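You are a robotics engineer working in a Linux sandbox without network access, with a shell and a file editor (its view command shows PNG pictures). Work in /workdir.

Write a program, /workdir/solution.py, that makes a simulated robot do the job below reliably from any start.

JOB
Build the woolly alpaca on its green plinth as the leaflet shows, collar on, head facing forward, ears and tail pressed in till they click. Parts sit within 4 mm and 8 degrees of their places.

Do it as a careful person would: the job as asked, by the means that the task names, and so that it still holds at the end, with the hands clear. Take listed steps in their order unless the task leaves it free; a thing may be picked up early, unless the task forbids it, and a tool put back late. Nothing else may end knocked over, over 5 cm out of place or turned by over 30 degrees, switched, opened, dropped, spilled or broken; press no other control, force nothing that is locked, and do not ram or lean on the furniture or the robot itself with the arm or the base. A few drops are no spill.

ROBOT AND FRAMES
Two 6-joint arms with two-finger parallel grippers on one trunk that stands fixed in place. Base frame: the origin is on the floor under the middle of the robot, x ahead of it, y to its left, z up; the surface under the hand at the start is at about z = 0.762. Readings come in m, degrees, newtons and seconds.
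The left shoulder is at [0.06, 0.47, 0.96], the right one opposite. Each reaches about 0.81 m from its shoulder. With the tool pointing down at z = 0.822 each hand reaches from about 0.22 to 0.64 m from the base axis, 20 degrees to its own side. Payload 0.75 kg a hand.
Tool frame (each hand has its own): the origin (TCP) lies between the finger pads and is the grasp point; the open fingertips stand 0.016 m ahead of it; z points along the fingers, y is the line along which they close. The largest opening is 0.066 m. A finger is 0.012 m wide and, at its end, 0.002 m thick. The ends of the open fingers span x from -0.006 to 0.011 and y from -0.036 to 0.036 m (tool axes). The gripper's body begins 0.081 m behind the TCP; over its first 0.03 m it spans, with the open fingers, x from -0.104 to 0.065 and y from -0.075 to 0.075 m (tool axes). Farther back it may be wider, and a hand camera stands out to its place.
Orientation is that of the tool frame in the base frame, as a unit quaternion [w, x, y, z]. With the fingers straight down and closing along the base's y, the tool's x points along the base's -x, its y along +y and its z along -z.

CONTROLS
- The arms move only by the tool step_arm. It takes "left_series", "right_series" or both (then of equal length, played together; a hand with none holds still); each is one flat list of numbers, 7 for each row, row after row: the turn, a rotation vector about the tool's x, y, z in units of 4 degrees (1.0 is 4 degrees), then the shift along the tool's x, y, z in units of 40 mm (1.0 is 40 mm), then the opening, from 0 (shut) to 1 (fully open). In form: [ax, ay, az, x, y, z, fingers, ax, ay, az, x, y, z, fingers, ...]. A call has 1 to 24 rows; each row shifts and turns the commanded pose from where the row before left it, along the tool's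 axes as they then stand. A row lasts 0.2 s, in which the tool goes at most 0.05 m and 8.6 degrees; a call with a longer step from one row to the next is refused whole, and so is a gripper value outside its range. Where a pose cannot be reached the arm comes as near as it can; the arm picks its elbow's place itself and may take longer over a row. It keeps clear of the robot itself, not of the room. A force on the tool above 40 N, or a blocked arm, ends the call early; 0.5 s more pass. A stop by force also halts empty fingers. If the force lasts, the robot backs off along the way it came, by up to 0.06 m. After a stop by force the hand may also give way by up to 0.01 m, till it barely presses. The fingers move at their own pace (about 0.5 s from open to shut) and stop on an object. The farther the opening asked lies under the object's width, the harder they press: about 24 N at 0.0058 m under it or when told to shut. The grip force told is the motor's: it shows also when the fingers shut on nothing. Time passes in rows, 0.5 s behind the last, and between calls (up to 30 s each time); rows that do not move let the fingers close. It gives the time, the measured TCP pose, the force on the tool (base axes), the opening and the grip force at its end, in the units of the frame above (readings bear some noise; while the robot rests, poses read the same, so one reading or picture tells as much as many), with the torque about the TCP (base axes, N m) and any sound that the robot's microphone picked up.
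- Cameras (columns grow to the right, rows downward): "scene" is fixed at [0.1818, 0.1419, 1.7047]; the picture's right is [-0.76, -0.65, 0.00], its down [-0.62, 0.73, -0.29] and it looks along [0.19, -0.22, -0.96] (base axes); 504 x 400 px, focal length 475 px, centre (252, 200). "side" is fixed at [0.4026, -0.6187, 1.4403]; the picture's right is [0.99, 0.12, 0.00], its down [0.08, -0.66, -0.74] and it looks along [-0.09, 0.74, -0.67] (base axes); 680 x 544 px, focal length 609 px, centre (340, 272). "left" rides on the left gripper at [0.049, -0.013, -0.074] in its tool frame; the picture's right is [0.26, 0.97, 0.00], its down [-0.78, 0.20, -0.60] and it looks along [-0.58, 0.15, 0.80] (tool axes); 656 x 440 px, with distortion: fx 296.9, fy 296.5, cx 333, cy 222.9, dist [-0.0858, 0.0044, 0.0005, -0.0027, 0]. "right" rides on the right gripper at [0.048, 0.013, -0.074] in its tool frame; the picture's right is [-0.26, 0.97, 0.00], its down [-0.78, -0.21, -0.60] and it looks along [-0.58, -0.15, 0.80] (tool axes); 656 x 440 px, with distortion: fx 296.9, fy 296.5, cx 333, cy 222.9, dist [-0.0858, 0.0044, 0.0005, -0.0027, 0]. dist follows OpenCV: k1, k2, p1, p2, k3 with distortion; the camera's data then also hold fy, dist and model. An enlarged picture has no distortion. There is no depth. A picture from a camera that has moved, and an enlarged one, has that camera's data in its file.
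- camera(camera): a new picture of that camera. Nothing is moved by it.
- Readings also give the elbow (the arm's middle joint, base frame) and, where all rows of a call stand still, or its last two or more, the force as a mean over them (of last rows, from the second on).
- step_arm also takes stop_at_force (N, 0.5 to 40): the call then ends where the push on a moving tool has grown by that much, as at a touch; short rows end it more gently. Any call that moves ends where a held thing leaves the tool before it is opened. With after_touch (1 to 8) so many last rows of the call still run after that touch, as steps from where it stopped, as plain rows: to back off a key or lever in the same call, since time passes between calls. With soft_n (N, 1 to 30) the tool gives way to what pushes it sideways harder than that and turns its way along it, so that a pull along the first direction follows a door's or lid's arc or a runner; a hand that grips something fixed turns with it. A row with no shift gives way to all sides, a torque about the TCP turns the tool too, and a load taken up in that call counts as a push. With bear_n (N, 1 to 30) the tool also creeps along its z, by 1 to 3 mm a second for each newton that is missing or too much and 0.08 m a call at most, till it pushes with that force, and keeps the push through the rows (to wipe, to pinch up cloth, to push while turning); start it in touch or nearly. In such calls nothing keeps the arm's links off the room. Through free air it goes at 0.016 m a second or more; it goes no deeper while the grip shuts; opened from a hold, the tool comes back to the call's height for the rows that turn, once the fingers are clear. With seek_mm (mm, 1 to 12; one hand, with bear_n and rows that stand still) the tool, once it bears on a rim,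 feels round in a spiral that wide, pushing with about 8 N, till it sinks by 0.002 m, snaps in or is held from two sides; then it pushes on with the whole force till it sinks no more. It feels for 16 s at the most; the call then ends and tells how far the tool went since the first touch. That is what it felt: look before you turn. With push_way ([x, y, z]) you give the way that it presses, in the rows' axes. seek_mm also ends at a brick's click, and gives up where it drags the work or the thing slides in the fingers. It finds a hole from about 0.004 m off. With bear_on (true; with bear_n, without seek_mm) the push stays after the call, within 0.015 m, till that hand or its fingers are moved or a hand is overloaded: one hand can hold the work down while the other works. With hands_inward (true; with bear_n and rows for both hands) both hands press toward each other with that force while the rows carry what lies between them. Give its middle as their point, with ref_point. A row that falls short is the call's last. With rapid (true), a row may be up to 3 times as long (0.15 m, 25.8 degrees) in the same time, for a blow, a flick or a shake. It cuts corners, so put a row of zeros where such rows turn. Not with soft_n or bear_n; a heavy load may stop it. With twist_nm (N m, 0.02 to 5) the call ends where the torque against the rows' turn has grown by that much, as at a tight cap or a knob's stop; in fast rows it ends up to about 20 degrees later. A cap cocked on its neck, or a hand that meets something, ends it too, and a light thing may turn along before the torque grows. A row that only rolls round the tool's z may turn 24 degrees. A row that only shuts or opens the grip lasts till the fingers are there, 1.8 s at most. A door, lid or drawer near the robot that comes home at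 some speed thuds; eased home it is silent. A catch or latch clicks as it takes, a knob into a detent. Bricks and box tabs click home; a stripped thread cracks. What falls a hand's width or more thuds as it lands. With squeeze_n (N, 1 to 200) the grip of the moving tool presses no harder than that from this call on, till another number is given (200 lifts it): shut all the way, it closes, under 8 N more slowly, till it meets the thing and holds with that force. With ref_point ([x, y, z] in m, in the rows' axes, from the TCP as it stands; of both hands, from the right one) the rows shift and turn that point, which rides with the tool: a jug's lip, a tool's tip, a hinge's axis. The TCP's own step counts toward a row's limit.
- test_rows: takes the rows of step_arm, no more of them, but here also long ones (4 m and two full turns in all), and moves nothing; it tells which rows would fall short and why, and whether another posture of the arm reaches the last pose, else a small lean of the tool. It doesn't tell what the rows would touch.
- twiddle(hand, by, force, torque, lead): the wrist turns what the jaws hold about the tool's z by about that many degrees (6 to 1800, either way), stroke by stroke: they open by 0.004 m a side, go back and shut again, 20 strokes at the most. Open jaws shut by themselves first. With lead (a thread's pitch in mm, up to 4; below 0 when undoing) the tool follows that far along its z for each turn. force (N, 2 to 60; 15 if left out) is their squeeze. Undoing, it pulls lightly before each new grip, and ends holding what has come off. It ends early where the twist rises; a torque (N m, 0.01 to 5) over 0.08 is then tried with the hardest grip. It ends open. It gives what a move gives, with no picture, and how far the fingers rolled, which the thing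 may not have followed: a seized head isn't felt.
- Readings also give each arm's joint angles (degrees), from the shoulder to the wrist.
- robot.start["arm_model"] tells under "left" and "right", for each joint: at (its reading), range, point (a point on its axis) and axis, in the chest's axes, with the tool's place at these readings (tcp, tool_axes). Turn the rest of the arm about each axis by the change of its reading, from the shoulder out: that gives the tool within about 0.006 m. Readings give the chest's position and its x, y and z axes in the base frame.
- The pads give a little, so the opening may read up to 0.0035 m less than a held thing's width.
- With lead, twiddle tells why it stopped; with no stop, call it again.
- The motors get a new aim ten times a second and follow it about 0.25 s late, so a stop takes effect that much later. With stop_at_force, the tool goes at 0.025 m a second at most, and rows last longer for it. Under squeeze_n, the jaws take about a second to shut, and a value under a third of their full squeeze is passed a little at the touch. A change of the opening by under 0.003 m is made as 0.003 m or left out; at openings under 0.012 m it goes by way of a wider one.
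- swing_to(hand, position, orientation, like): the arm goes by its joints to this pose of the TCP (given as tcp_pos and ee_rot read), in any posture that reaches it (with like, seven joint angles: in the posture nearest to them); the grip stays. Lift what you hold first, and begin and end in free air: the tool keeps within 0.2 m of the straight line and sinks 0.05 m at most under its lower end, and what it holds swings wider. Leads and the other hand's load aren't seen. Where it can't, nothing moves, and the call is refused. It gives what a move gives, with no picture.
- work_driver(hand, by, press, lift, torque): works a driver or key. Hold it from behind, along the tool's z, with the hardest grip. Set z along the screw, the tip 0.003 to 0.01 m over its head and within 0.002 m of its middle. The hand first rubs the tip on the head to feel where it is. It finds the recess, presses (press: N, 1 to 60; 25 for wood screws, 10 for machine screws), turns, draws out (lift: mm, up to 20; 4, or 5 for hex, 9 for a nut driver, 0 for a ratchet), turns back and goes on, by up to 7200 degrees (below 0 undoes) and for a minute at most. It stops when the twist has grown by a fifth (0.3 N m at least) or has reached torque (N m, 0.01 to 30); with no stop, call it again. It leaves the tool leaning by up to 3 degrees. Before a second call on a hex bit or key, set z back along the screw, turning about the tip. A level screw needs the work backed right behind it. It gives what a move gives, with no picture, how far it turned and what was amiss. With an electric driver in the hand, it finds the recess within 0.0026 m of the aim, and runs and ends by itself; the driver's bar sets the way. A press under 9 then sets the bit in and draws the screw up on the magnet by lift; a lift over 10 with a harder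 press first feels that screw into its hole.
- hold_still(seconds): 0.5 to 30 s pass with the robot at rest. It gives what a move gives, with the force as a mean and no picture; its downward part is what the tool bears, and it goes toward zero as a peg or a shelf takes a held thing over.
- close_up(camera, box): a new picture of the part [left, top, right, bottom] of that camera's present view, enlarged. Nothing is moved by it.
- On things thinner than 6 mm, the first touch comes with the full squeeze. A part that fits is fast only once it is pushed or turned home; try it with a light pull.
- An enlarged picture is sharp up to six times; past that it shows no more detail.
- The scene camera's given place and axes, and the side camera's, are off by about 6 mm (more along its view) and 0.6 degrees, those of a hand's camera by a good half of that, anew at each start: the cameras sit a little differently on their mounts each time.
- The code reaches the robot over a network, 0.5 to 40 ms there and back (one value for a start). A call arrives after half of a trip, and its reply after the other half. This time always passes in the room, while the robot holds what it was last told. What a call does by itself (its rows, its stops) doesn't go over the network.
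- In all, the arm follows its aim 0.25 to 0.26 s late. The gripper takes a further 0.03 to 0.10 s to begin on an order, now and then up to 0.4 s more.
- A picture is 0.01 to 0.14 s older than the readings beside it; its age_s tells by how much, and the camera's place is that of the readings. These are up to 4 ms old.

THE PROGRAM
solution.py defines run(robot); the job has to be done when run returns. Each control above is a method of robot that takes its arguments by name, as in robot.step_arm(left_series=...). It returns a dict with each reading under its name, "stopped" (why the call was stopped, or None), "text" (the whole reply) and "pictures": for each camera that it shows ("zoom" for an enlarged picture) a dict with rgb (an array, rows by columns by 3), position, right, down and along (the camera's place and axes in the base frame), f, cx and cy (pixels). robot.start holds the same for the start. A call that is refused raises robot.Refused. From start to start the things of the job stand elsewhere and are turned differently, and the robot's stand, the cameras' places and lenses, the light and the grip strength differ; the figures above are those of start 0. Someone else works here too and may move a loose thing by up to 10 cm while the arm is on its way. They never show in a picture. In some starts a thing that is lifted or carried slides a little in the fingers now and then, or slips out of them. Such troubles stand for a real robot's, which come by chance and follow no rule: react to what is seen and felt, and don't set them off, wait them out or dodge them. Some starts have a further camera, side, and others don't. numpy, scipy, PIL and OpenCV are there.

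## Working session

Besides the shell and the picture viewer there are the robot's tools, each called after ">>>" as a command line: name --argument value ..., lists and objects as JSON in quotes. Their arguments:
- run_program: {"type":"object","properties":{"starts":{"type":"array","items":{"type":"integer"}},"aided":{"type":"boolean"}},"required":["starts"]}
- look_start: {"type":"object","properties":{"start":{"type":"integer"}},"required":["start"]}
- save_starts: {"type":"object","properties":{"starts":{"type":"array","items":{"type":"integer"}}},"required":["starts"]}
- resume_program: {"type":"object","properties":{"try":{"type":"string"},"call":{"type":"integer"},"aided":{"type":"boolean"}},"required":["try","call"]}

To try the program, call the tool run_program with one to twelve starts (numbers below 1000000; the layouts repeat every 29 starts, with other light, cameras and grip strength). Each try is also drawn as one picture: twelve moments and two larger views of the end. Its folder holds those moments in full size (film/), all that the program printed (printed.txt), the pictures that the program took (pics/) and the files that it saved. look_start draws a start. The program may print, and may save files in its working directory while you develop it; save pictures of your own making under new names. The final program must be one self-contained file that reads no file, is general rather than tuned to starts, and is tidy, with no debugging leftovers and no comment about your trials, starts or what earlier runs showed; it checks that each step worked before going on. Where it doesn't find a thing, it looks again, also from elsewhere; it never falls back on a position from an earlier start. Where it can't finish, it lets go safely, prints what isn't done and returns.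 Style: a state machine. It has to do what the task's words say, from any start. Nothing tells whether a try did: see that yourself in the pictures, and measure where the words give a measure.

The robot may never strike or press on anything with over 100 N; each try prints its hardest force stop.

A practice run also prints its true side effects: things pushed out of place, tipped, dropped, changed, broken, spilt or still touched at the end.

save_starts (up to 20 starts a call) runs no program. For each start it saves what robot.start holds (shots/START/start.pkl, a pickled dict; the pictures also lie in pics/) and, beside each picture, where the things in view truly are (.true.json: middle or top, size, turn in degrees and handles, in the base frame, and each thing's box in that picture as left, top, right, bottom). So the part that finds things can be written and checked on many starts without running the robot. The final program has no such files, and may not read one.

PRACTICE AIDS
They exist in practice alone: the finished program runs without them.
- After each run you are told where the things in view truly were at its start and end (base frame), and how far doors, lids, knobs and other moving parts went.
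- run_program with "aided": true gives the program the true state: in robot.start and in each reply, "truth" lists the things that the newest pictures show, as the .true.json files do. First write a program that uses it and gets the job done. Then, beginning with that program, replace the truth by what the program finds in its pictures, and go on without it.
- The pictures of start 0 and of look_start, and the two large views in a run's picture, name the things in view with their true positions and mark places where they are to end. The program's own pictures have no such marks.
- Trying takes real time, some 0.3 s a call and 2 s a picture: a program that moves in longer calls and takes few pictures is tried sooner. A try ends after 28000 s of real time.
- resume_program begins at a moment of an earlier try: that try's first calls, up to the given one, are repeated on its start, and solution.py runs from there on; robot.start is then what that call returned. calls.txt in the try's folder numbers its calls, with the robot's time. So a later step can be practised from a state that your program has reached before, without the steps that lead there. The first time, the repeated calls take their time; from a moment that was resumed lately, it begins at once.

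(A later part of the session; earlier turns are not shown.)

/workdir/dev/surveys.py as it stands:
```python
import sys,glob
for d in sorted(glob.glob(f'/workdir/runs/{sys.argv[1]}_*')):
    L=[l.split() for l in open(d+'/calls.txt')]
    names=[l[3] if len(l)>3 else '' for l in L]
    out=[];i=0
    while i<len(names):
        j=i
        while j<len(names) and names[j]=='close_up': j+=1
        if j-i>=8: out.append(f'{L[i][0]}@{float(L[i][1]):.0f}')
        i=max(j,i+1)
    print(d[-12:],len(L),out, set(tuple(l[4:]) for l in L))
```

>>> run_program --starts '[4001,52002,73003,410004,650005,987006]'

```text
start 4001: the program ran to its end; ended at 717 s after 644 calls; force stops 0; side effects: none; picture: runs/039_start4001/film.png
truly, at the start (base frame, m): alpaca plinth middle [0.368, 0.014, 0.773], turned -30.0 degrees; alpaca leg middle [0.399, 0.196, 0.811], turned -85.0 degrees; alpaca leg middle [0.452, 0.201, 0.811], turned -85.0 degrees; alpaca leg middle [0.403, 0.148, 0.811], turned -85.0 degrees; alpaca leg middle [0.457, 0.153, 0.811], turned -85.0 degrees; alpaca body middle [0.312, 0.202, 0.786], turned 101.0 degrees; alpaca neck middle [0.462, -0.19, 0.803], turned -42.0 degrees; beaded collar middle [0.283, -0.229, 0.767], turned -155.0 degrees; alpaca head middle [0.279, -0.104, 0.778], turned 161.0 degrees; alpaca ear middle [0.498, -0.029, 0.768], turned 96.0 degrees; alpaca ear middle [0.353, -0.085, 0.768], turned 2.0 degrees; pompom tail middle [0.521, -0.144, 0.771], turned -125.0 degrees; leg rack middle [0.428, 0.175, 0.774], turned -85.0 degrees; parts rack middle [0.398, -0.212, 0.774], turned -62.0 degrees; folder middle [0.345, 0.479, 0.81], turned -88.0 degrees; folder middle [0.345, 0.483, 0.8], turned -93.0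 degrees
truly, at the end (base frame, m): alpaca plinth middle [0.369, 0.014, 0.773], turned -30.0 degrees; alpaca leg middle [0.328, 0.023, 0.809], turned -105.0 degrees; alpaca leg middle [0.397, -0.018, 0.809], turned 32.0 degrees; alpaca leg middle [0.41, 0.005, 0.809], turned -44.0 degrees; alpaca leg middle [0.341, 0.045, 0.809], turned 135.0 degrees; alpaca body middle [0.369, 0.014, 0.86], turned -30.0 degrees; alpaca neck middle [0.404, -0.006, 0.91], turned 60.0 degrees; beaded collar middle [0.403, -0.006, 0.887], turned -138.0 degrees; alpaca head middle [0.414, -0.012, 0.954], turned -31.0 degrees; alpaca ear middle [0.406, 0.004, 0.98], turned -42.0 degrees; alpaca ear middle [0.396, -0.013, 0.98], turned -141.0 degrees; pompom tail middle [0.33, 0.037, 0.89], turned -106.0 degrees; folder middle [0.345, 0.479, 0.81], turned -88.0 degrees; folder middle [0.345, 0.483, 0.8], turned -93.0 degrees; folder middle [0.345, 0.501, 0.79], turned -85.0 degrees; folder middle [0.345, 0.491, 0.778], turned -92.0 degrees

start 52002: the program ran to its end; ended at 648 s after 592 calls; force stops 0; side effects: none; picture: runs/039_start52002/film.png
truly, at the start (base frame, m): alpaca plinth middle [0.474, -0.029, 0.773], turned 43.0 degrees; alpaca leg middle [0.374, 0.197, 0.811], turned -92.0 degrees; alpaca leg middle [0.428, 0.195, 0.811], turned -92.0 degrees; alpaca leg middle [0.372, 0.149, 0.811], turned -92.0 degrees; alpaca leg middle [0.426, 0.147, 0.811], turned -92.0 degrees; alpaca body middle [0.26, -0.07, 0.786], turned 93.0 degrees; alpaca neck middle [0.289, 0.024, 0.803], turned -89.0 degrees; beaded collar middle [0.356, -0.03, 0.767], turned -91.0 degrees; alpaca head middle [0.327, -0.106, 0.778], turned 103.0 degrees; alpaca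 ear middle [0.489, 0.15, 0.768], turned 66.0 degrees; alpaca ear middle [0.537, -0.159, 0.768], turned -174.0 degrees; pompom tail middle [0.359, -0.209, 0.771], turned -122.0 degrees; leg rack middle [0.4, 0.172, 0.774], turned -92.0 degrees; parts rack middle [0.43, -0.213, 0.774], turned -93.0 degrees; folder middle [0.345, 0.479, 0.81], turned -88.0 degrees; folder middle [0.345, 0.483, 0.8], turned -93.0 degrees
truly, at the end (base frame, m): alpaca plinth middle [0.475, -0.029, 0.773], turned 43.0 degrees; alpaca leg middle [0.437, -0.047, 0.809], turned 87.0 degrees; alpaca leg middle [0.455, -0.066, 0.809], turned 50.0 degrees; alpaca leg middle [0.513, -0.011, 0.809], turned -93.0 degrees; alpaca leg middle [0.495, 0.008, 0.809], turned 12.0 degrees; alpaca body middle [0.475, -0.029, 0.86], turned -137.0 degrees; alpaca neck middle [0.446, -0.056, 0.91], turned 43.0 degrees; beaded collar middle [0.446, -0.056, 0.887], turned -73.0 degrees; alpaca head middle [0.438, -0.065, 0.954], turned -137.0 degrees; alpaca ear middle [0.442, -0.047, 0.98], turned 138.0 degrees; alpaca ear middle [0.455, -0.061, 0.98], turned -135.0 degrees; pompom tail middle [0.509, 0.003, 0.89], turned 140.0 degrees; folder middle [0.345, 0.479, 0.81], turned -88.0 degrees; folder middle [0.345, 0.483, 0.8], turned -93.0 degrees; folder middle [0.345, 0.501, 0.79], turned -85.0 degrees; folder middle [0.345, 0.491, 0.778], turned -92.0 degrees

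start 73003: the program ran to its end; ended at 653 s after 612 calls; force stops 0; side effects: none; picture: runs/039_start73003/film.png
truly, at the start (base frame, m): alpaca plinth middle [0.421, 0.011, 0.773], turned 25.0 degrees; alpaca leg middle [0.389, 0.218, 0.811], turned -125.0 degrees; alpaca leg middle [0.434, 0.187, 0.811], turned -125.0 degrees; alpaca leg middle [0.362, 0.179, 0.811], turned -125.0 degrees; alpaca leg middle [0.406, 0.148, 0.811], turned -125.0 degrees; alpaca body middle [0.545, 0.199, 0.786], turned 93.0 degrees; alpaca neck middle [0.535, -0.03, 0.803], turned 1.0 degrees; beaded collar middle [0.27, -0.022, 0.767], turned 153.0 degrees; alpaca head middle [0.266, 0.157, 0.778], turned 118.0 degrees; alpaca ear middle [0.294, -0.179, 0.768], turned -158.0 degrees; alpaca ear middle [0.333, -0.235, 0.768], turned -91.0 degrees; pompom tail middle [0.531, -0.167, 0.771], turned -156.0 degrees; parts rack middle [0.415, -0.2, 0.774], turned -90.0 degrees; leg rack middle [0.398, 0.183, 0.774], turned -125.0 degrees; woolly alpaca leaflet middle [0.733, -0.064, 0.895], turned -96.0 degrees
truly, at the end (base frame, m): alpaca plinth middle [0.421, 0.011, 0.773], turned 25.0 degrees; alpaca leg middle [0.39, -0.018, 0.809], turned -140.0 degrees; alpaca leg middle [0.379, 0.006, 0.809], turned -140.0 degrees; alpaca leg middle [0.452, 0.04, 0.809], turned -125.0 degrees; alpaca leg middle [0.463, 0.016, 0.809], turned -110.0 degrees; alpaca body middle [0.421, 0.011, 0.86], turned -155.0 degrees; alpaca neck middle [0.385, -0.006, 0.91], turned 25.0 degrees; beaded collar middle [0.384, -0.007, 0.887], turned 167.0 degrees; alpaca head middle [0.374, -0.011, 0.954], turned -156.0 degrees; alpaca ear middle [0.383, 0.004, 0.98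], turned -80.0 degrees; alpaca ear middle [0.391, -0.014, 0.98], turned -130.0 degrees; pompom tail middle [0.462, 0.031, 0.89], turned -115.0 degrees; folder middle [0.345, 0.479, 0.81], turned -88.0 degrees; folder middle [0.345, 0.483, 0.8], turned -93.0 degrees; folder middle [0.345, 0.501, 0.79], turned -85.0 degrees; folder middle [0.345, 0.491, 0.778], turned -92.0 degrees

start 410004: the program ran to its end; ended at 653 s after 636 calls; force stops 0; side effects: none; picture: runs/039_start410004/film.png
truly, at the start (base frame, m): alpaca plinth middle [0.428, -0.023, 0.773], turned -94.0 degrees; alpaca leg middle [0.462, 0.182, 0.811], turned -94.0 degrees; alpaca leg middle [0.516, 0.178, 0.811], turned -94.0 degrees; alpaca leg middle [0.459, 0.134, 0.811], turned -94.0 degrees; alpaca leg middle [0.513, 0.13, 0.811], turned -94.0 degrees; alpaca body middle [0.286, 0.132, 0.786], turned 115.0 degrees; alpaca neck middle [0.272, -0.141, 0.803], turned 107.0 degrees; beaded collar middle [0.325, -0.087, 0.767], turned -176.0 degrees; alpaca head middle [0.536, -0.198, 0.778], turned -174.0 degrees; alpaca ear middle [0.479, -0.137, 0.768], turned -64.0 degrees; alpaca ear middle [0.54, 0.029, 0.768], turned -18.0 degrees; pompom tail middle [0.322, -0.192, 0.771], turned 132.0 degrees; leg rack middle [0.488, 0.156, 0.774], turned -94.0 degrees; parts rack middle [0.415, -0.2, 0.774], turned -90.0 degrees; woolly alpaca leaflet middle [0.683, -0.006, 0.895], turned -91.0 degrees; folder middle [0.345, 0.479, 0.81], turned -88.0 degrees
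truly, at the end (base frame, m): alpaca plinth middle [0.428, -0.025, 0.773], turned -94.0 degrees; alpaca leg middle [0.418, 0.016, 0.809], turned 132.0 degrees; alpaca leg middle [0.413, -0.064, 0.809], turned -113.0 degrees; alpaca leg middle [0.439, -0.065, 0.809], turned 146.0 degrees; alpaca leg middle [0.444, 0.014, 0.809], turned -107.0 degrees; alpaca body middle [0.428, -0.025, 0.86], turned 86.0 degrees; alpaca neck middle [0.431, 0.015, 0.91], turned -4.0 degrees; beaded collar middle [0.43, 0.015, 0.887], turned -177.0 degrees; alpaca head middle [0.432, 0.027, 0.954], turned 86.0 degrees; alpaca ear middle [0.44, 0.011, 0.98], turned -108.0 degrees; alpaca ear middle [0.421, 0.013, 0.98], turned -158.0 degrees; pompom tail middle [0.425, -0.071, 0.89], turned -142.0 degrees; folder middle [0.345, 0.479, 0.81], turned -88.0 degrees; folder middle [0.345, 0.483, 0.8], turned -93.0 degrees; folder middle [0.345, 0.501, 0.79], turned -85.0 degrees; folder middle [0.345, 0.491, 0.778], turned -92.0 degrees

start 650005: the program ran to its end; ended at 719 s after 628 calls; force stops 0; side effects: none; picture: runs/039_start650005/film.png
truly, at the start (base frame, m): alpaca plinth middle [0.368, 0.014, 0.773], turned -30.0 degrees; alpaca leg middle [0.399, 0.196, 0.811], turned -85.0 degrees; alpaca leg middle [0.452, 0.201, 0.811], turned -85.0 degrees; alpaca leg middle [0.403, 0.148, 0.811], turned -85.0 degrees; alpaca leg middle [0.457, 0.153, 0.811], turned -85.0 degrees; alpaca body middle [0.312, 0.202, 0.786], turned 101.0 degrees; alpaca neck middle [0.462, -0.19, 0.803], turned -42.0 degrees; beaded collar middle [0.283, -0.229, 0.767], turned -155.0 degrees; alpaca head middle [0.279, -0.104, 0.778], turned 161.0 degrees; alpaca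 ear middle [0.498, -0.029, 0.768], turned 96.0 degrees; alpaca ear middle [0.353, -0.085, 0.768], turned 2.0 degrees; pompom tail middle [0.521, -0.144, 0.771], turned -125.0 degrees; leg rack middle [0.428, 0.175, 0.774], turned -85.0 degrees; parts rack middle [0.398, -0.212, 0.774], turned -62.0 degrees; folder middle [0.345, 0.479, 0.81], turned -88.0 degrees; folder middle [0.345, 0.483, 0.8], turned -93.0 degrees
truly, at the end (base frame, m): alpaca plinth middle [0.367, 0.015, 0.773], turned -31.0 degrees; alpaca leg middle [0.326, 0.024, 0.809], turned -106.0 degrees; alpaca leg middle [0.408, 0.006, 0.809], turned -46.0 degrees; alpaca leg middle [0.395, -0.016, 0.809], turned 44.0 degrees; alpaca leg middle [0.339, 0.047, 0.809], turned 136.0 degrees; alpaca body middle [0.367, 0.015, 0.86], turned -30.0 degrees; alpaca neck middle [0.401, -0.005, 0.91], turned 60.0 degrees; beaded collar middle [0.401, -0.005, 0.887], turned -141.0 degrees; alpaca head middle [0.411, -0.011, 0.954], turned -29.0 degrees; alpaca ear middle [0.403, 0.005, 0.98], turned -107.0 degrees; alpaca ear middle [0.394, -0.011, 0.98], turned -156.0 degrees; pompom tail middle [0.327, 0.039, 0.89], turned -120.0 degrees; folder middle [0.345, 0.479, 0.81], turned -88.0 degrees; folder middle [0.345, 0.483, 0.8], turned -93.0 degrees; folder middle [0.345, 0.501, 0.79], turned -85.0 degrees; folder middle [0.345, 0.491, 0.778], turned -92.0 degrees

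start 987006: the program ran to its end; ended at 792 s after 696 calls; force stops 0; side effects: none; picture: runs/039_start987006/film.png
truly, at the start (base frame, m): alpaca plinth middle [0.465, 0.047, 0.773], turned -90.0 degrees; alpaca leg middle [0.506, 0.218, 0.811], turned -72.0 degrees; alpaca leg middle [0.557, 0.235, 0.811], turned -72.0 degrees; alpaca leg middle [0.52, 0.173, 0.811], turned -72.0 degrees; alpaca leg middle [0.572, 0.189, 0.811], turned -72.0 degrees; alpaca body middle [0.389, 0.232, 0.786], turned -61.0 degrees; alpaca neck middle [0.575, -0.179, 0.803], turned 131.0 degrees; beaded collar middle [0.351, -0.128, 0.767], turned -177.0 degrees; alpaca head middle [0.39, -0.039, 0.778], turned -90.0 degrees; alpaca ear middle [0.383, -0.188, 0.768], turned -125.0 degrees; alpaca ear middle [0.466, -0.07, 0.768], turned 166.0 degrees; pompom tail middle [0.588, -0.117, 0.771], turned 30.0 degrees; parts rack middle [0.476, -0.125, 0.774], turned -90.0 degrees; leg rack middle [0.539, 0.204, 0.774], turned -72.0 degrees
truly, at the end (base frame, m): alpaca plinth middle [0.464, 0.048, 0.773], turned -89.0 degrees; alpaca leg middle [0.45, 0.088, 0.809], turned -88.0 degrees; alpaca leg middle [0.476, 0.088, 0.809], turned -119.0 degrees; alpaca leg middle [0.451, 0.008, 0.809], turned -44.0 degrees; alpaca leg middle [0.477, 0.008, 0.809], turned -59.0 degrees; alpaca body middle [0.464, 0.048, 0.86], turned 91.0 degrees; alpaca neck middle [0.463, 0.088, 0.91], turned 91.0 degrees; beaded collar middle [0.463, 0.089, 0.887], turned -158.0 degrees; alpaca head middle [0.463, 0.1, 0.954], turned 91.0 degrees; alpaca ear middle [0.454, 0.085, 0.98], turned -145.0 degrees; alpaca ear middle [0.473, 0.085, 0.98], turned 65.0 degrees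; pompom tail middle [0.464, 0.002, 0.89], turned 145.0 degrees; folder middle [0.395, 0.529, 0.81], turned -88.0 degrees; folder middle [0.395, 0.533, 0.8], turned -93.0 degrees; folder middle [0.395, 0.551, 0.79], turned -85.0 degrees; folder middle [0.395, 0.541, 0.778], turned -92.0 degrees
```

```bash
cd /workdir && for d in runs/038_* runs/039_*; do echo $d $(cat $d/printed.txt | head -3); done; python3 dev/surveys.py 038; python3 dev/surveys.py 039
```

```text
runs/038_start194
runs/038_start195
runs/038_start196
runs/038_start197
runs/038_start198
runs/038_start199
runs/039_start4001
runs/039_start410004
runs/039_start52002
runs/039_start650005
runs/039_start73003
runs/039_start987006
038_start194 634 ['4@5', '59@114', '518@604'] {()}
038_start195 608 ['4@6'] {()}
038_start196 592 ['4@6'] {()}
038_start197 622 ['4@6'] {()}
038_start198 600 ['4@6', '224@264'] {()}
038_start199 592 ['4@6', '525@606'] {()}
39_start4001 644 ['4@7', '454@551'] {()}
_start410004 636 ['4@6'] {()}
9_start52002 592 ['4@6', '386@466'] {()}
_start650005 628 ['4@6'] {()}
9_start73003 612 ['4@6'] {()}
_start987006 696 ['4@6', '47@122', '649@752'] {()}
```

```bash
cd /workdir && cmp solution.py old/final_033.py && echo same && wc -l solution.py && cat dev/tol.py && cat dev/ev.py && ls
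```

```text
same
2857 solution.py
import numpy as np,math,sys
# start: plinth, 4 legs, body, neck, collar, head, 2 ears, tail  (x y z yaw, as reported)
D={
154:".401 -.042 .773 73|.377 -.076 .809|.425 -.007 .809|.402 -.084 .809|.4 .001 .809|.401 -.041 .86 74|.412 -.003 .91|.412 -.003 .887|.416 .009 .954 75|.421 -.008 .98|.402 -.003 .98|.388 -.085 .89",
155:".421 .011 .773 25|.379 .006 .809|.39 -.018 .809|.452 .04 .809|.463 .017 .809|.421 .011 .86 -155|.385 -.006 .91|.385 -.006 .887|.374 -.011 .954 -156|.384 .004 .98|.392 -.013 .98|.463 .031 .89",
156:".461 -.103 .773 -65|.432 -.072 .809|.456 -.061 .809|.489 -.133 .809|.466 -.144 .809|.461 -.102 .86 -65|.477 -.139 .91|.477 -.138 .887|.482 -.15 .954 -66|.485 -.132 .98|.468 -.14 .98|.441 -.061 .89",
157:".429 -.123 .773 -89|.417 -.164 .809|.415 -.084 .809|.441 -.083 .809|.443 -.163 .809|.429 -.123 .86 -89|.43 -.163 .91|.43 -.163 .887|.43 -.175 .954 -90|.42 -.16 .98|.439 -.16 .98|.427 -.077 .89",
158:".434 -.02 .773 -90|.447 .02 .809|.421 .02 .809|.447 -.06 .809|.421 -.06 .809|.434 -.02 .86 90|.434 .02 .91|.434 .02 .887|.434 .032 .954 91|.424 .017 .98|.443 .017 .98|.434 -.066 .89",
159:".507 .04 .773 -87|.492 .079 .809|.496 -.001 .809|.518 .081 .809|.522 .001 .809|.507 .04 .86 93|.505 .08 .91|.505 .08 .887|.504 .092 .954 93|.515 .077 .98|.496 .076 .98|.509 -.006 .89",
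160:".387 .011 .773 5|.348 -.006 .809|.426 .027 .809|.346 .02 .809|.428 .001 .809|.387 .011 .86 -175|.347 .008 .91|.347 .008 .887|.336 .006 .954 -175|.351 -.002 .98|.35 .017 .98|.433 .015 .89",
161:".436 -.022 .773 -90|.422 .018 .809|.448 .019 .809|.448 -.062 .809|.422 -.062 .809|.435 -.021 .86 90|.435 .019 .91|.436 .018 .887|.435 .031 .954 89|.426 .016 .98|.445 .016 .98|.435 -.067 .89",
171:".487 .054 .773 90|.5 .013 .809|.501 .094 .809|.474 .014 .809|.474 .094 .809|.487 .054 .86 90|.487 .094 .91|.488 .094 .887|.488 .106 .954 90|.497 .091 .98|.478 .091 .98|.487 .008 .89",
172:".476 -.02 .773 -64|.446 .011 .809|.47 .022 .809|.505 -.05 .809|.481 -.062 .809|.475 -.02 .86 116|.458 .016 .91|.457 .017 .887|.453 .027 .954 116|.468 .018 .98|.451 .009 .98|.495 -.061 .89",
173:".367 .015 .773 -30|.325 .025 .809|.408 .006 .809|.394 -.016 .809|.339 .047 .809|.367 .015 .86 -30|.401 -.005 .91|.401 -.005 .887|.411 -.011 .954 -30|.403 .005 .98|.394 -.011 .98|.327 .039 .89",
174:".477 -.003 .773 60|.485 .038 .809|.445 -.031 .809|.468 -.044 .809|.508 .025 .809|.476 -.003 .86 -120|.456 -.037 .91|.456 -.037 .887|.45 -.048 .954 -121|.466 -.04 .98|.45 -.03 .98|.5 .037 .89",
175:".434 .07 .773 139|.395 .086 .809|.473 .054 .809|.412 .106 .809|.456 .034 .809|.434 .07 .86 -41|.464 .044 .91|.465 .043 .887|.474 .036 .954 -41|.469 .053 .98|.456 .038 .98|.399 .1 .89",
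176:".428 -.023 .773 -94|.418 .017 .809|.413 -.062 .809|.438 -.064 .809|.444 .016 .809|.428 -.023 .86 86|.431 .016 .91|.43 .017 .887|.432 .028 .954 85|.44 .012 .98|.421 .014 .98|.425 -.069 .89",
177:".437 .026 .773 177|.397 .041 .809|.476 .011 .809|.396 .015 .809|.477 .037 .809|.437 .026 .86 177|.397 .028 .91|.396 .028 .887|.384 .029 .954 177|.399 .018 .98|.4 .037 .98|.482 .024 .89",
178:".422 .016 .773 76|.419 .058 .809|.399 -.019 .809|.425 -.026 .809|.444 .052 .809|.422 .016 .86 76|.431 .055 .91|.431 .055 .887|.434 .067 .954 76|.421 .055 .98|.44 .05 .98|.41 -.028 .89",
179:".474 -.029 .773 42|.436 -.047 .809|.453 -.066 .809|.512 -.012 .809|.495 .007 .809|.474 -.029 .86 -137|.445 -.056 .91|.444 -.056 .887|.436 -.064 .954 -136|.453 -.061 .98|.44 -.047 .98|.508 .002 .89",
180:".48 -.083 .773 -1|.439 -.095 .809|.52 -.07 .809|.519 -.096 .809|.44 -.069 .809|.48 -.083 .86 179|.44 -.082 .91|.44 -.082 .887|.428 -.082 .954 180|.443 -.073 .98|.443 -.092 .98|.526 -.083 .89",
181:".434 .011 .773 -90|.447 .051 .809|.447 -.029 .809|.421 .051 .809|.421 -.029 .809|.434 .011 .86 89|.434 .051 .91|.435 .051 .887|.435 .063 .954 88|.425 .048 .98|.444 .048 .98|.433 -.035 .89",
182:".491 -.076 .773 -88|.503 -.036 .809|.477 -.037 .809|.506 -.116 .809|.48 -.117 .809|.491 -.076 .86 -88|.493 -.116 .91|.493 -.117 .887|.493 -.129 .954 -88|.502 -.113 .98|.483 -.114 .98|.49 -.03 .89",
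183:".4 -.042 .773 74|.377 -.077 .809|.424 -.007 .809|.402 -.084 .809|.399 0 .809|.4 -.042 .86 74|.411 -.003 .91|.41 -.004 .887|.415 .008 .954 73|.401 -.004 .98|.42 -.009 .98|.388 -.086 .89",
184:".422 .008 .773 25|.391 -.02 .809|.38 .003 .809|.452 .037 .809|.463 .014 .809|.422 .009 .86 -155|.385 -.009 .91|.386 -.008 .887|.375 -.014 .954 -155|.384 .001 .98|.392 -.016 .98|.463 .028 .89",
185:".46 -.105 .773 -65|.431 -.074 .809|.455 -.063 .809|.488 -.136 .809|.465 -.146 .809|.46 -.105 .86 -65|.477 -.141 .91|.477 -.141 .887|.482 -.152 .954 -65|.484 -.134 .98|.467 -.142 .98|.44 -.063 .89",
186:".427 -.123 .773 -89|.414 -.163 .809|.413 -.083 .809|.439 -.082 .809|.44 -.162 .809|.426 -.123 .86 -89|.427 -.163 .91|.427 -.163 .887|.428 -.175 .954 -88|.418 -.16 .98|.437 -.16 .98|.425 -.077 .89",
}
W=[[(x,y,809) for x in(40,-40) for y in(13,-13)]]*4+[[(0,0,860)],[(40,0,910)],[(40,0,887)],[(52,0,954)]]+[[(37,9.5,980),(37,-9.5,980)]]*2+[[(-46,0,890)]]
wrap=lambda a,p:(a+p/2)%p-p/2
for s,t in D.items():
    P=[[float(v) for v in p.split()] for p in t.split('|')];pl=P[0]
    yaw=pl[3]+(180 if abs(wrap(P[5][3]-pl[3],360))>90 else 0);c,n=math.cos(math.radians(yaw)),math.sin(math.radians(yaw))
    e=[min(np.linalg.norm(np.array([c*(p[0]-pl[0])+n*(p[1]-pl[1]),-n*(p[0]-pl[0])+c*(p[1]-pl[1]),p[2]])*1000-w) for w in ws) for p,ws in zip(P[1:],W)]
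    print(s,'worst %.1f mm'%max(e),'body %+.0f head %+.0f deg'%(wrap(P[5][3]-yaw,360),wrap(P[8][3]-yaw,360)))
import sys,glob,re,cv2,numpy as np
rows=[]
for ev in sys.argv[1:]:
    run,start,call=map(int,ev.split(':'));d=f'/workdir/runs/{run:03d}_start{start}'
    L=[l.split() for l in open(d+'/calls.txt')]
    num=lambda f:int(re.match(r'\d+',f.split('/')[-1]).group())
    F=sorted((f for f in glob.glob(d+'/pics/*.png') if num(f)>0),key=num)
    C=[int(l[0]) for l in L if l[3] in('camera','close_up')]
    print(ev,len(F),len(C),' '.join(l[3][:2] for l in L[call-22:call]))
    ims=[]
    for c,f in [(c,f) for c,f in zip(C,F) if c<call][-5:]:
        im=cv2.resize(cv2.imread(f),(280,188));cv2.putText(im,f'{start} call {c}',(3,14),0,.45,(0,255,255),1);ims.append(im)
    rows.append(np.hstack(ims))
cv2.imwrite('/workdir/m.png',np.vstack(rows))
build.py
d1.txt
d2.txt
dev
lay0.png
lay1.png
m.png
m1.png
mc.txt
mont.py
old
pics
plotlay.py
runs
shots
solution.py
src
start0
tab.py
tab2.py
```

```bash
cd /workdir && ls runs | grep -E '^(038|039)' && ls runs/038_start194 && cat runs/038_start194/printed.txt | head && for d in runs/038_* runs/039_*; do echo $d $(wc -c < $d/printed.txt) $(tail -1 $d/calls.txt | cut -c1-60); done; python3 dev/ev.py 38:194:59 38:194:518 38:198:224 38:199:525 && cp m.png m_a.png && python3 dev/ev.py 39:4001:454 39:52002:386 39:987006:47 39:987006:649 && cp m.png m_b.png
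```

```text
038_start194
038_start195
038_start196
038_start197
038_start198
038_start199
039_start4001
039_start410004
039_start52002
039_start650005
039_start73003
039_start987006
calls.txt
film
film.png
pics
printed.txt
solution.py
runs/038_start194 0 634 709.2 s step_arm
runs/038_start195 0 608 677.9 s step_arm
runs/038_start196 0 592 661.3 s step_arm
runs/038_start197 0 622 671.0 s step_arm
runs/038_start198 0 600 648.3 s step_arm
runs/038_start199 0 592 664.3 s step_arm
runs/039_start4001 0 644 717.3 s step_arm
runs/039_start410004 0 636 653.0 s step_arm
runs/039_start52002 0 592 647.5 s step_arm
runs/039_start650005 0 628 718.7 s step_arm
runs/039_start73003 0 612 652.7 s step_arm
runs/039_start987006 0 696 791.8 s step_arm
38:194:59 160 160 st cl st st cl st st st cl st st st st st st st st st st st ca cl
38:194:518 160 160 st st st st st st cl cl st cl st st st st st cl st st st st ca cl
38:198:224 146 146 st st st st st st st st st st st st st st cl cl st cl st st ca cl
38:199:525 144 144 st st st st st st st st st st cl cl st cl st st st cl st st ca cl
39:4001:454 165 165 st st cl st st st st st st st st st st st cl st st st cl st ca cl
39:52002:386 147 147 st st st st st st st st st st st st st st cl cl st st cl st ca cl
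39:987006:47 169 169 st ca st st ca st ca st ca st ca st ca st st cl st st cl st ca cl
39:987006:649 169 169 st st st st st st st st st st st st st st st st st st st st ca cl
```

View /workdir/m_a.png

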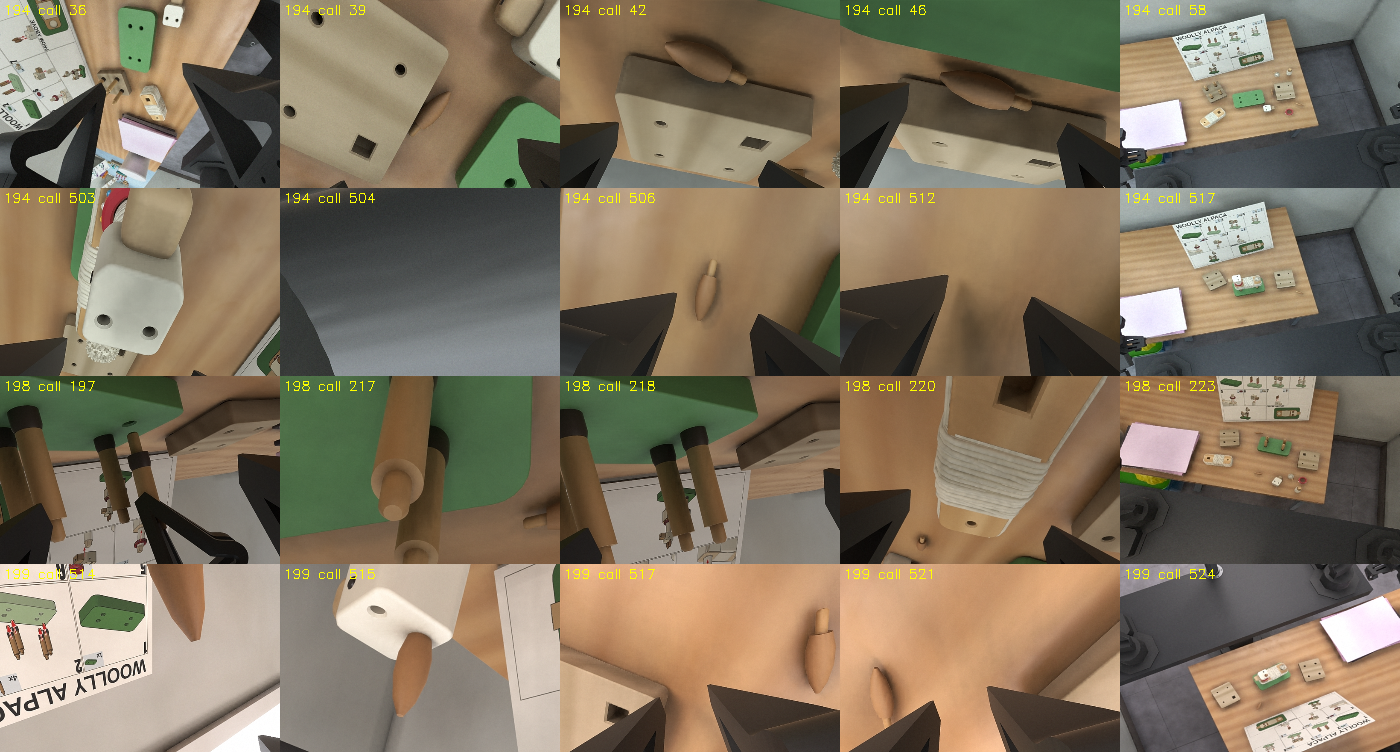

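View /workdir/m_b.png

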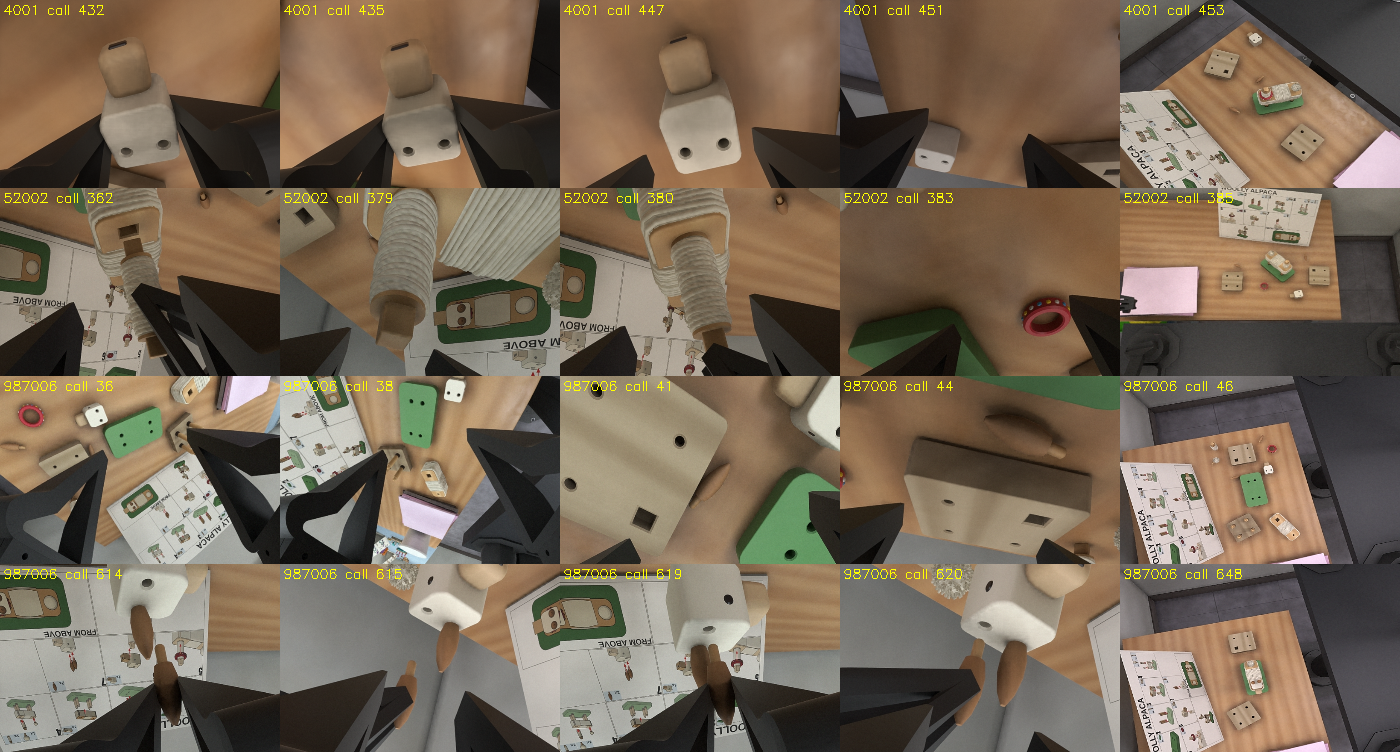

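View /workdir/runs/039_start987006/film.png

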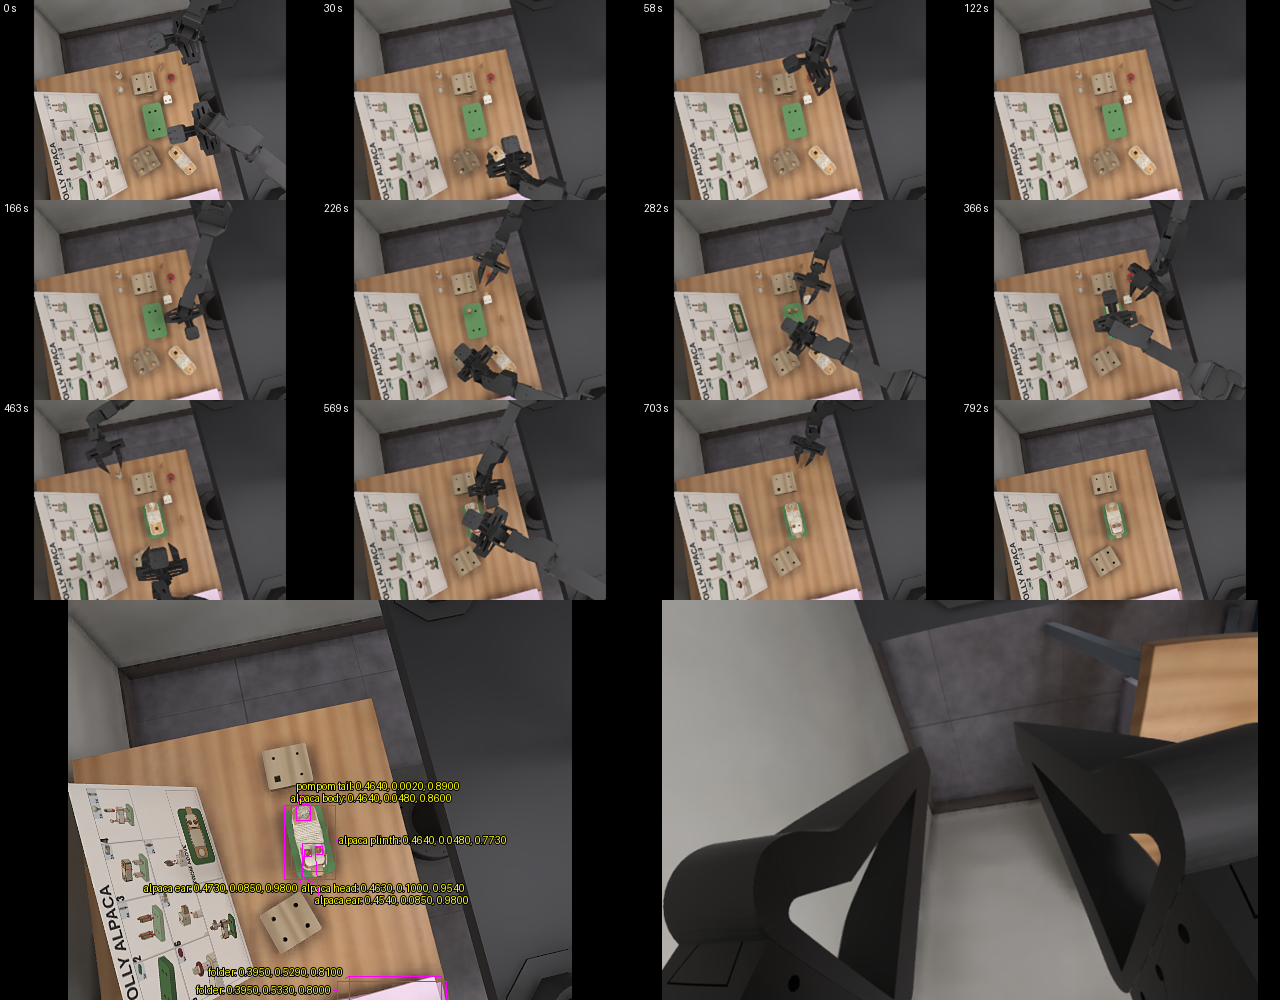

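```bash
cd /workdir && ls -la runs/039_start987006/film runs/039_start987006 | head -40; ls runs | sed 's/.*_start//' | sort -n | uniq | tr '\n' ' '
```

```text
runs/039_start987006:
total 1316
drwxr-xr-x   4 agent agent    4096 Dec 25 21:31 .
drwxr-xr-x 200 agent agent    4096 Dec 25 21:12 ..
-rw-r--r--   1 agent agent   14424 Jan  1  1970 calls.txt
drwxr-xr-x   2 agent agent    4096 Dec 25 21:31 film
-rw-r--r--   1 agent agent 1157218 Jan  1  1970 film.png
drwxr-xr-x   2 agent agent   12288 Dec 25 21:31 pics
-rw-r--r--   1 agent agent       0 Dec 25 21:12 printed.txt
-rw-r--r--   1 agent agent  146765 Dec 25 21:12 solution.py

runs/039_start987006/film:
total 2284
drwxr-xr-x 2 agent agent   4096 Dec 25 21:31 .
drwxr-xr-x 4 agent agent   4096 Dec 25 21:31 ..
-rw-r--r-- 1 agent agent 241096 Jan  1  1970 00_0s.png
-rw-r--r-- 1 agent agent 183867 Jan  1  1970 01_30s.png
-rw-r--r-- 1 agent agent 186848 Jan  1  1970 02_58s.png
-rw-r--r-- 1 agent agent 182134 Jan  1  1970 03_122s.png
-rw-r--r-- 1 agent agent 186092 Jan  1  1970 04_166s.png
-rw-r--r-- 1 agent agent 186260 Jan  1  1970 05_226s.png
-rw-r--r-- 1 agent agent 186620 Jan  1  1970 06_282s.png
-rw-r--r-- 1 agent agent 188241 Jan  1  1970 07_366s.png
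-rw-r--r-- 1 agent agent 188143 Jan  1  1970 08_463s.png
-rw-r--r-- 1 agent agent 182981 Jan  1  1970 09_569s.png
-rw-r--r-- 1 agent agent 180760 Jan  1  1970 10_703s.png
-rw-r--r-- 1 agent agent 221084 Jan  1  1970 11_792s.png
0 1 2 3 4 5 6 7 8 9 10 11 12 13 14 15 16 17 18 19 20 21 22 23 24 25 26 27 28 29 35 36 38 41 42 43 46 47 49 50 64 100 101 102 103 104 105 106 107 108 109 110 111 112 113 114 115 116 117 118 119 120 121 122 123 124 125 126 127 128 129 130 131 132 133 134 135 136 137 138 139 140 141 142 143 144 145 146 147 148 149 150 151 152 153 154 155 156 157 158 159 160 161 162 163 164 165 166 167 168 169 170 171 172 173 174 175 176 177 178 179 180 181 182 183 184 185 186 187 188 189 190 191 192 193 194 195 196 197 198 199 4001 52002 73003 410004 650005 987006 
```

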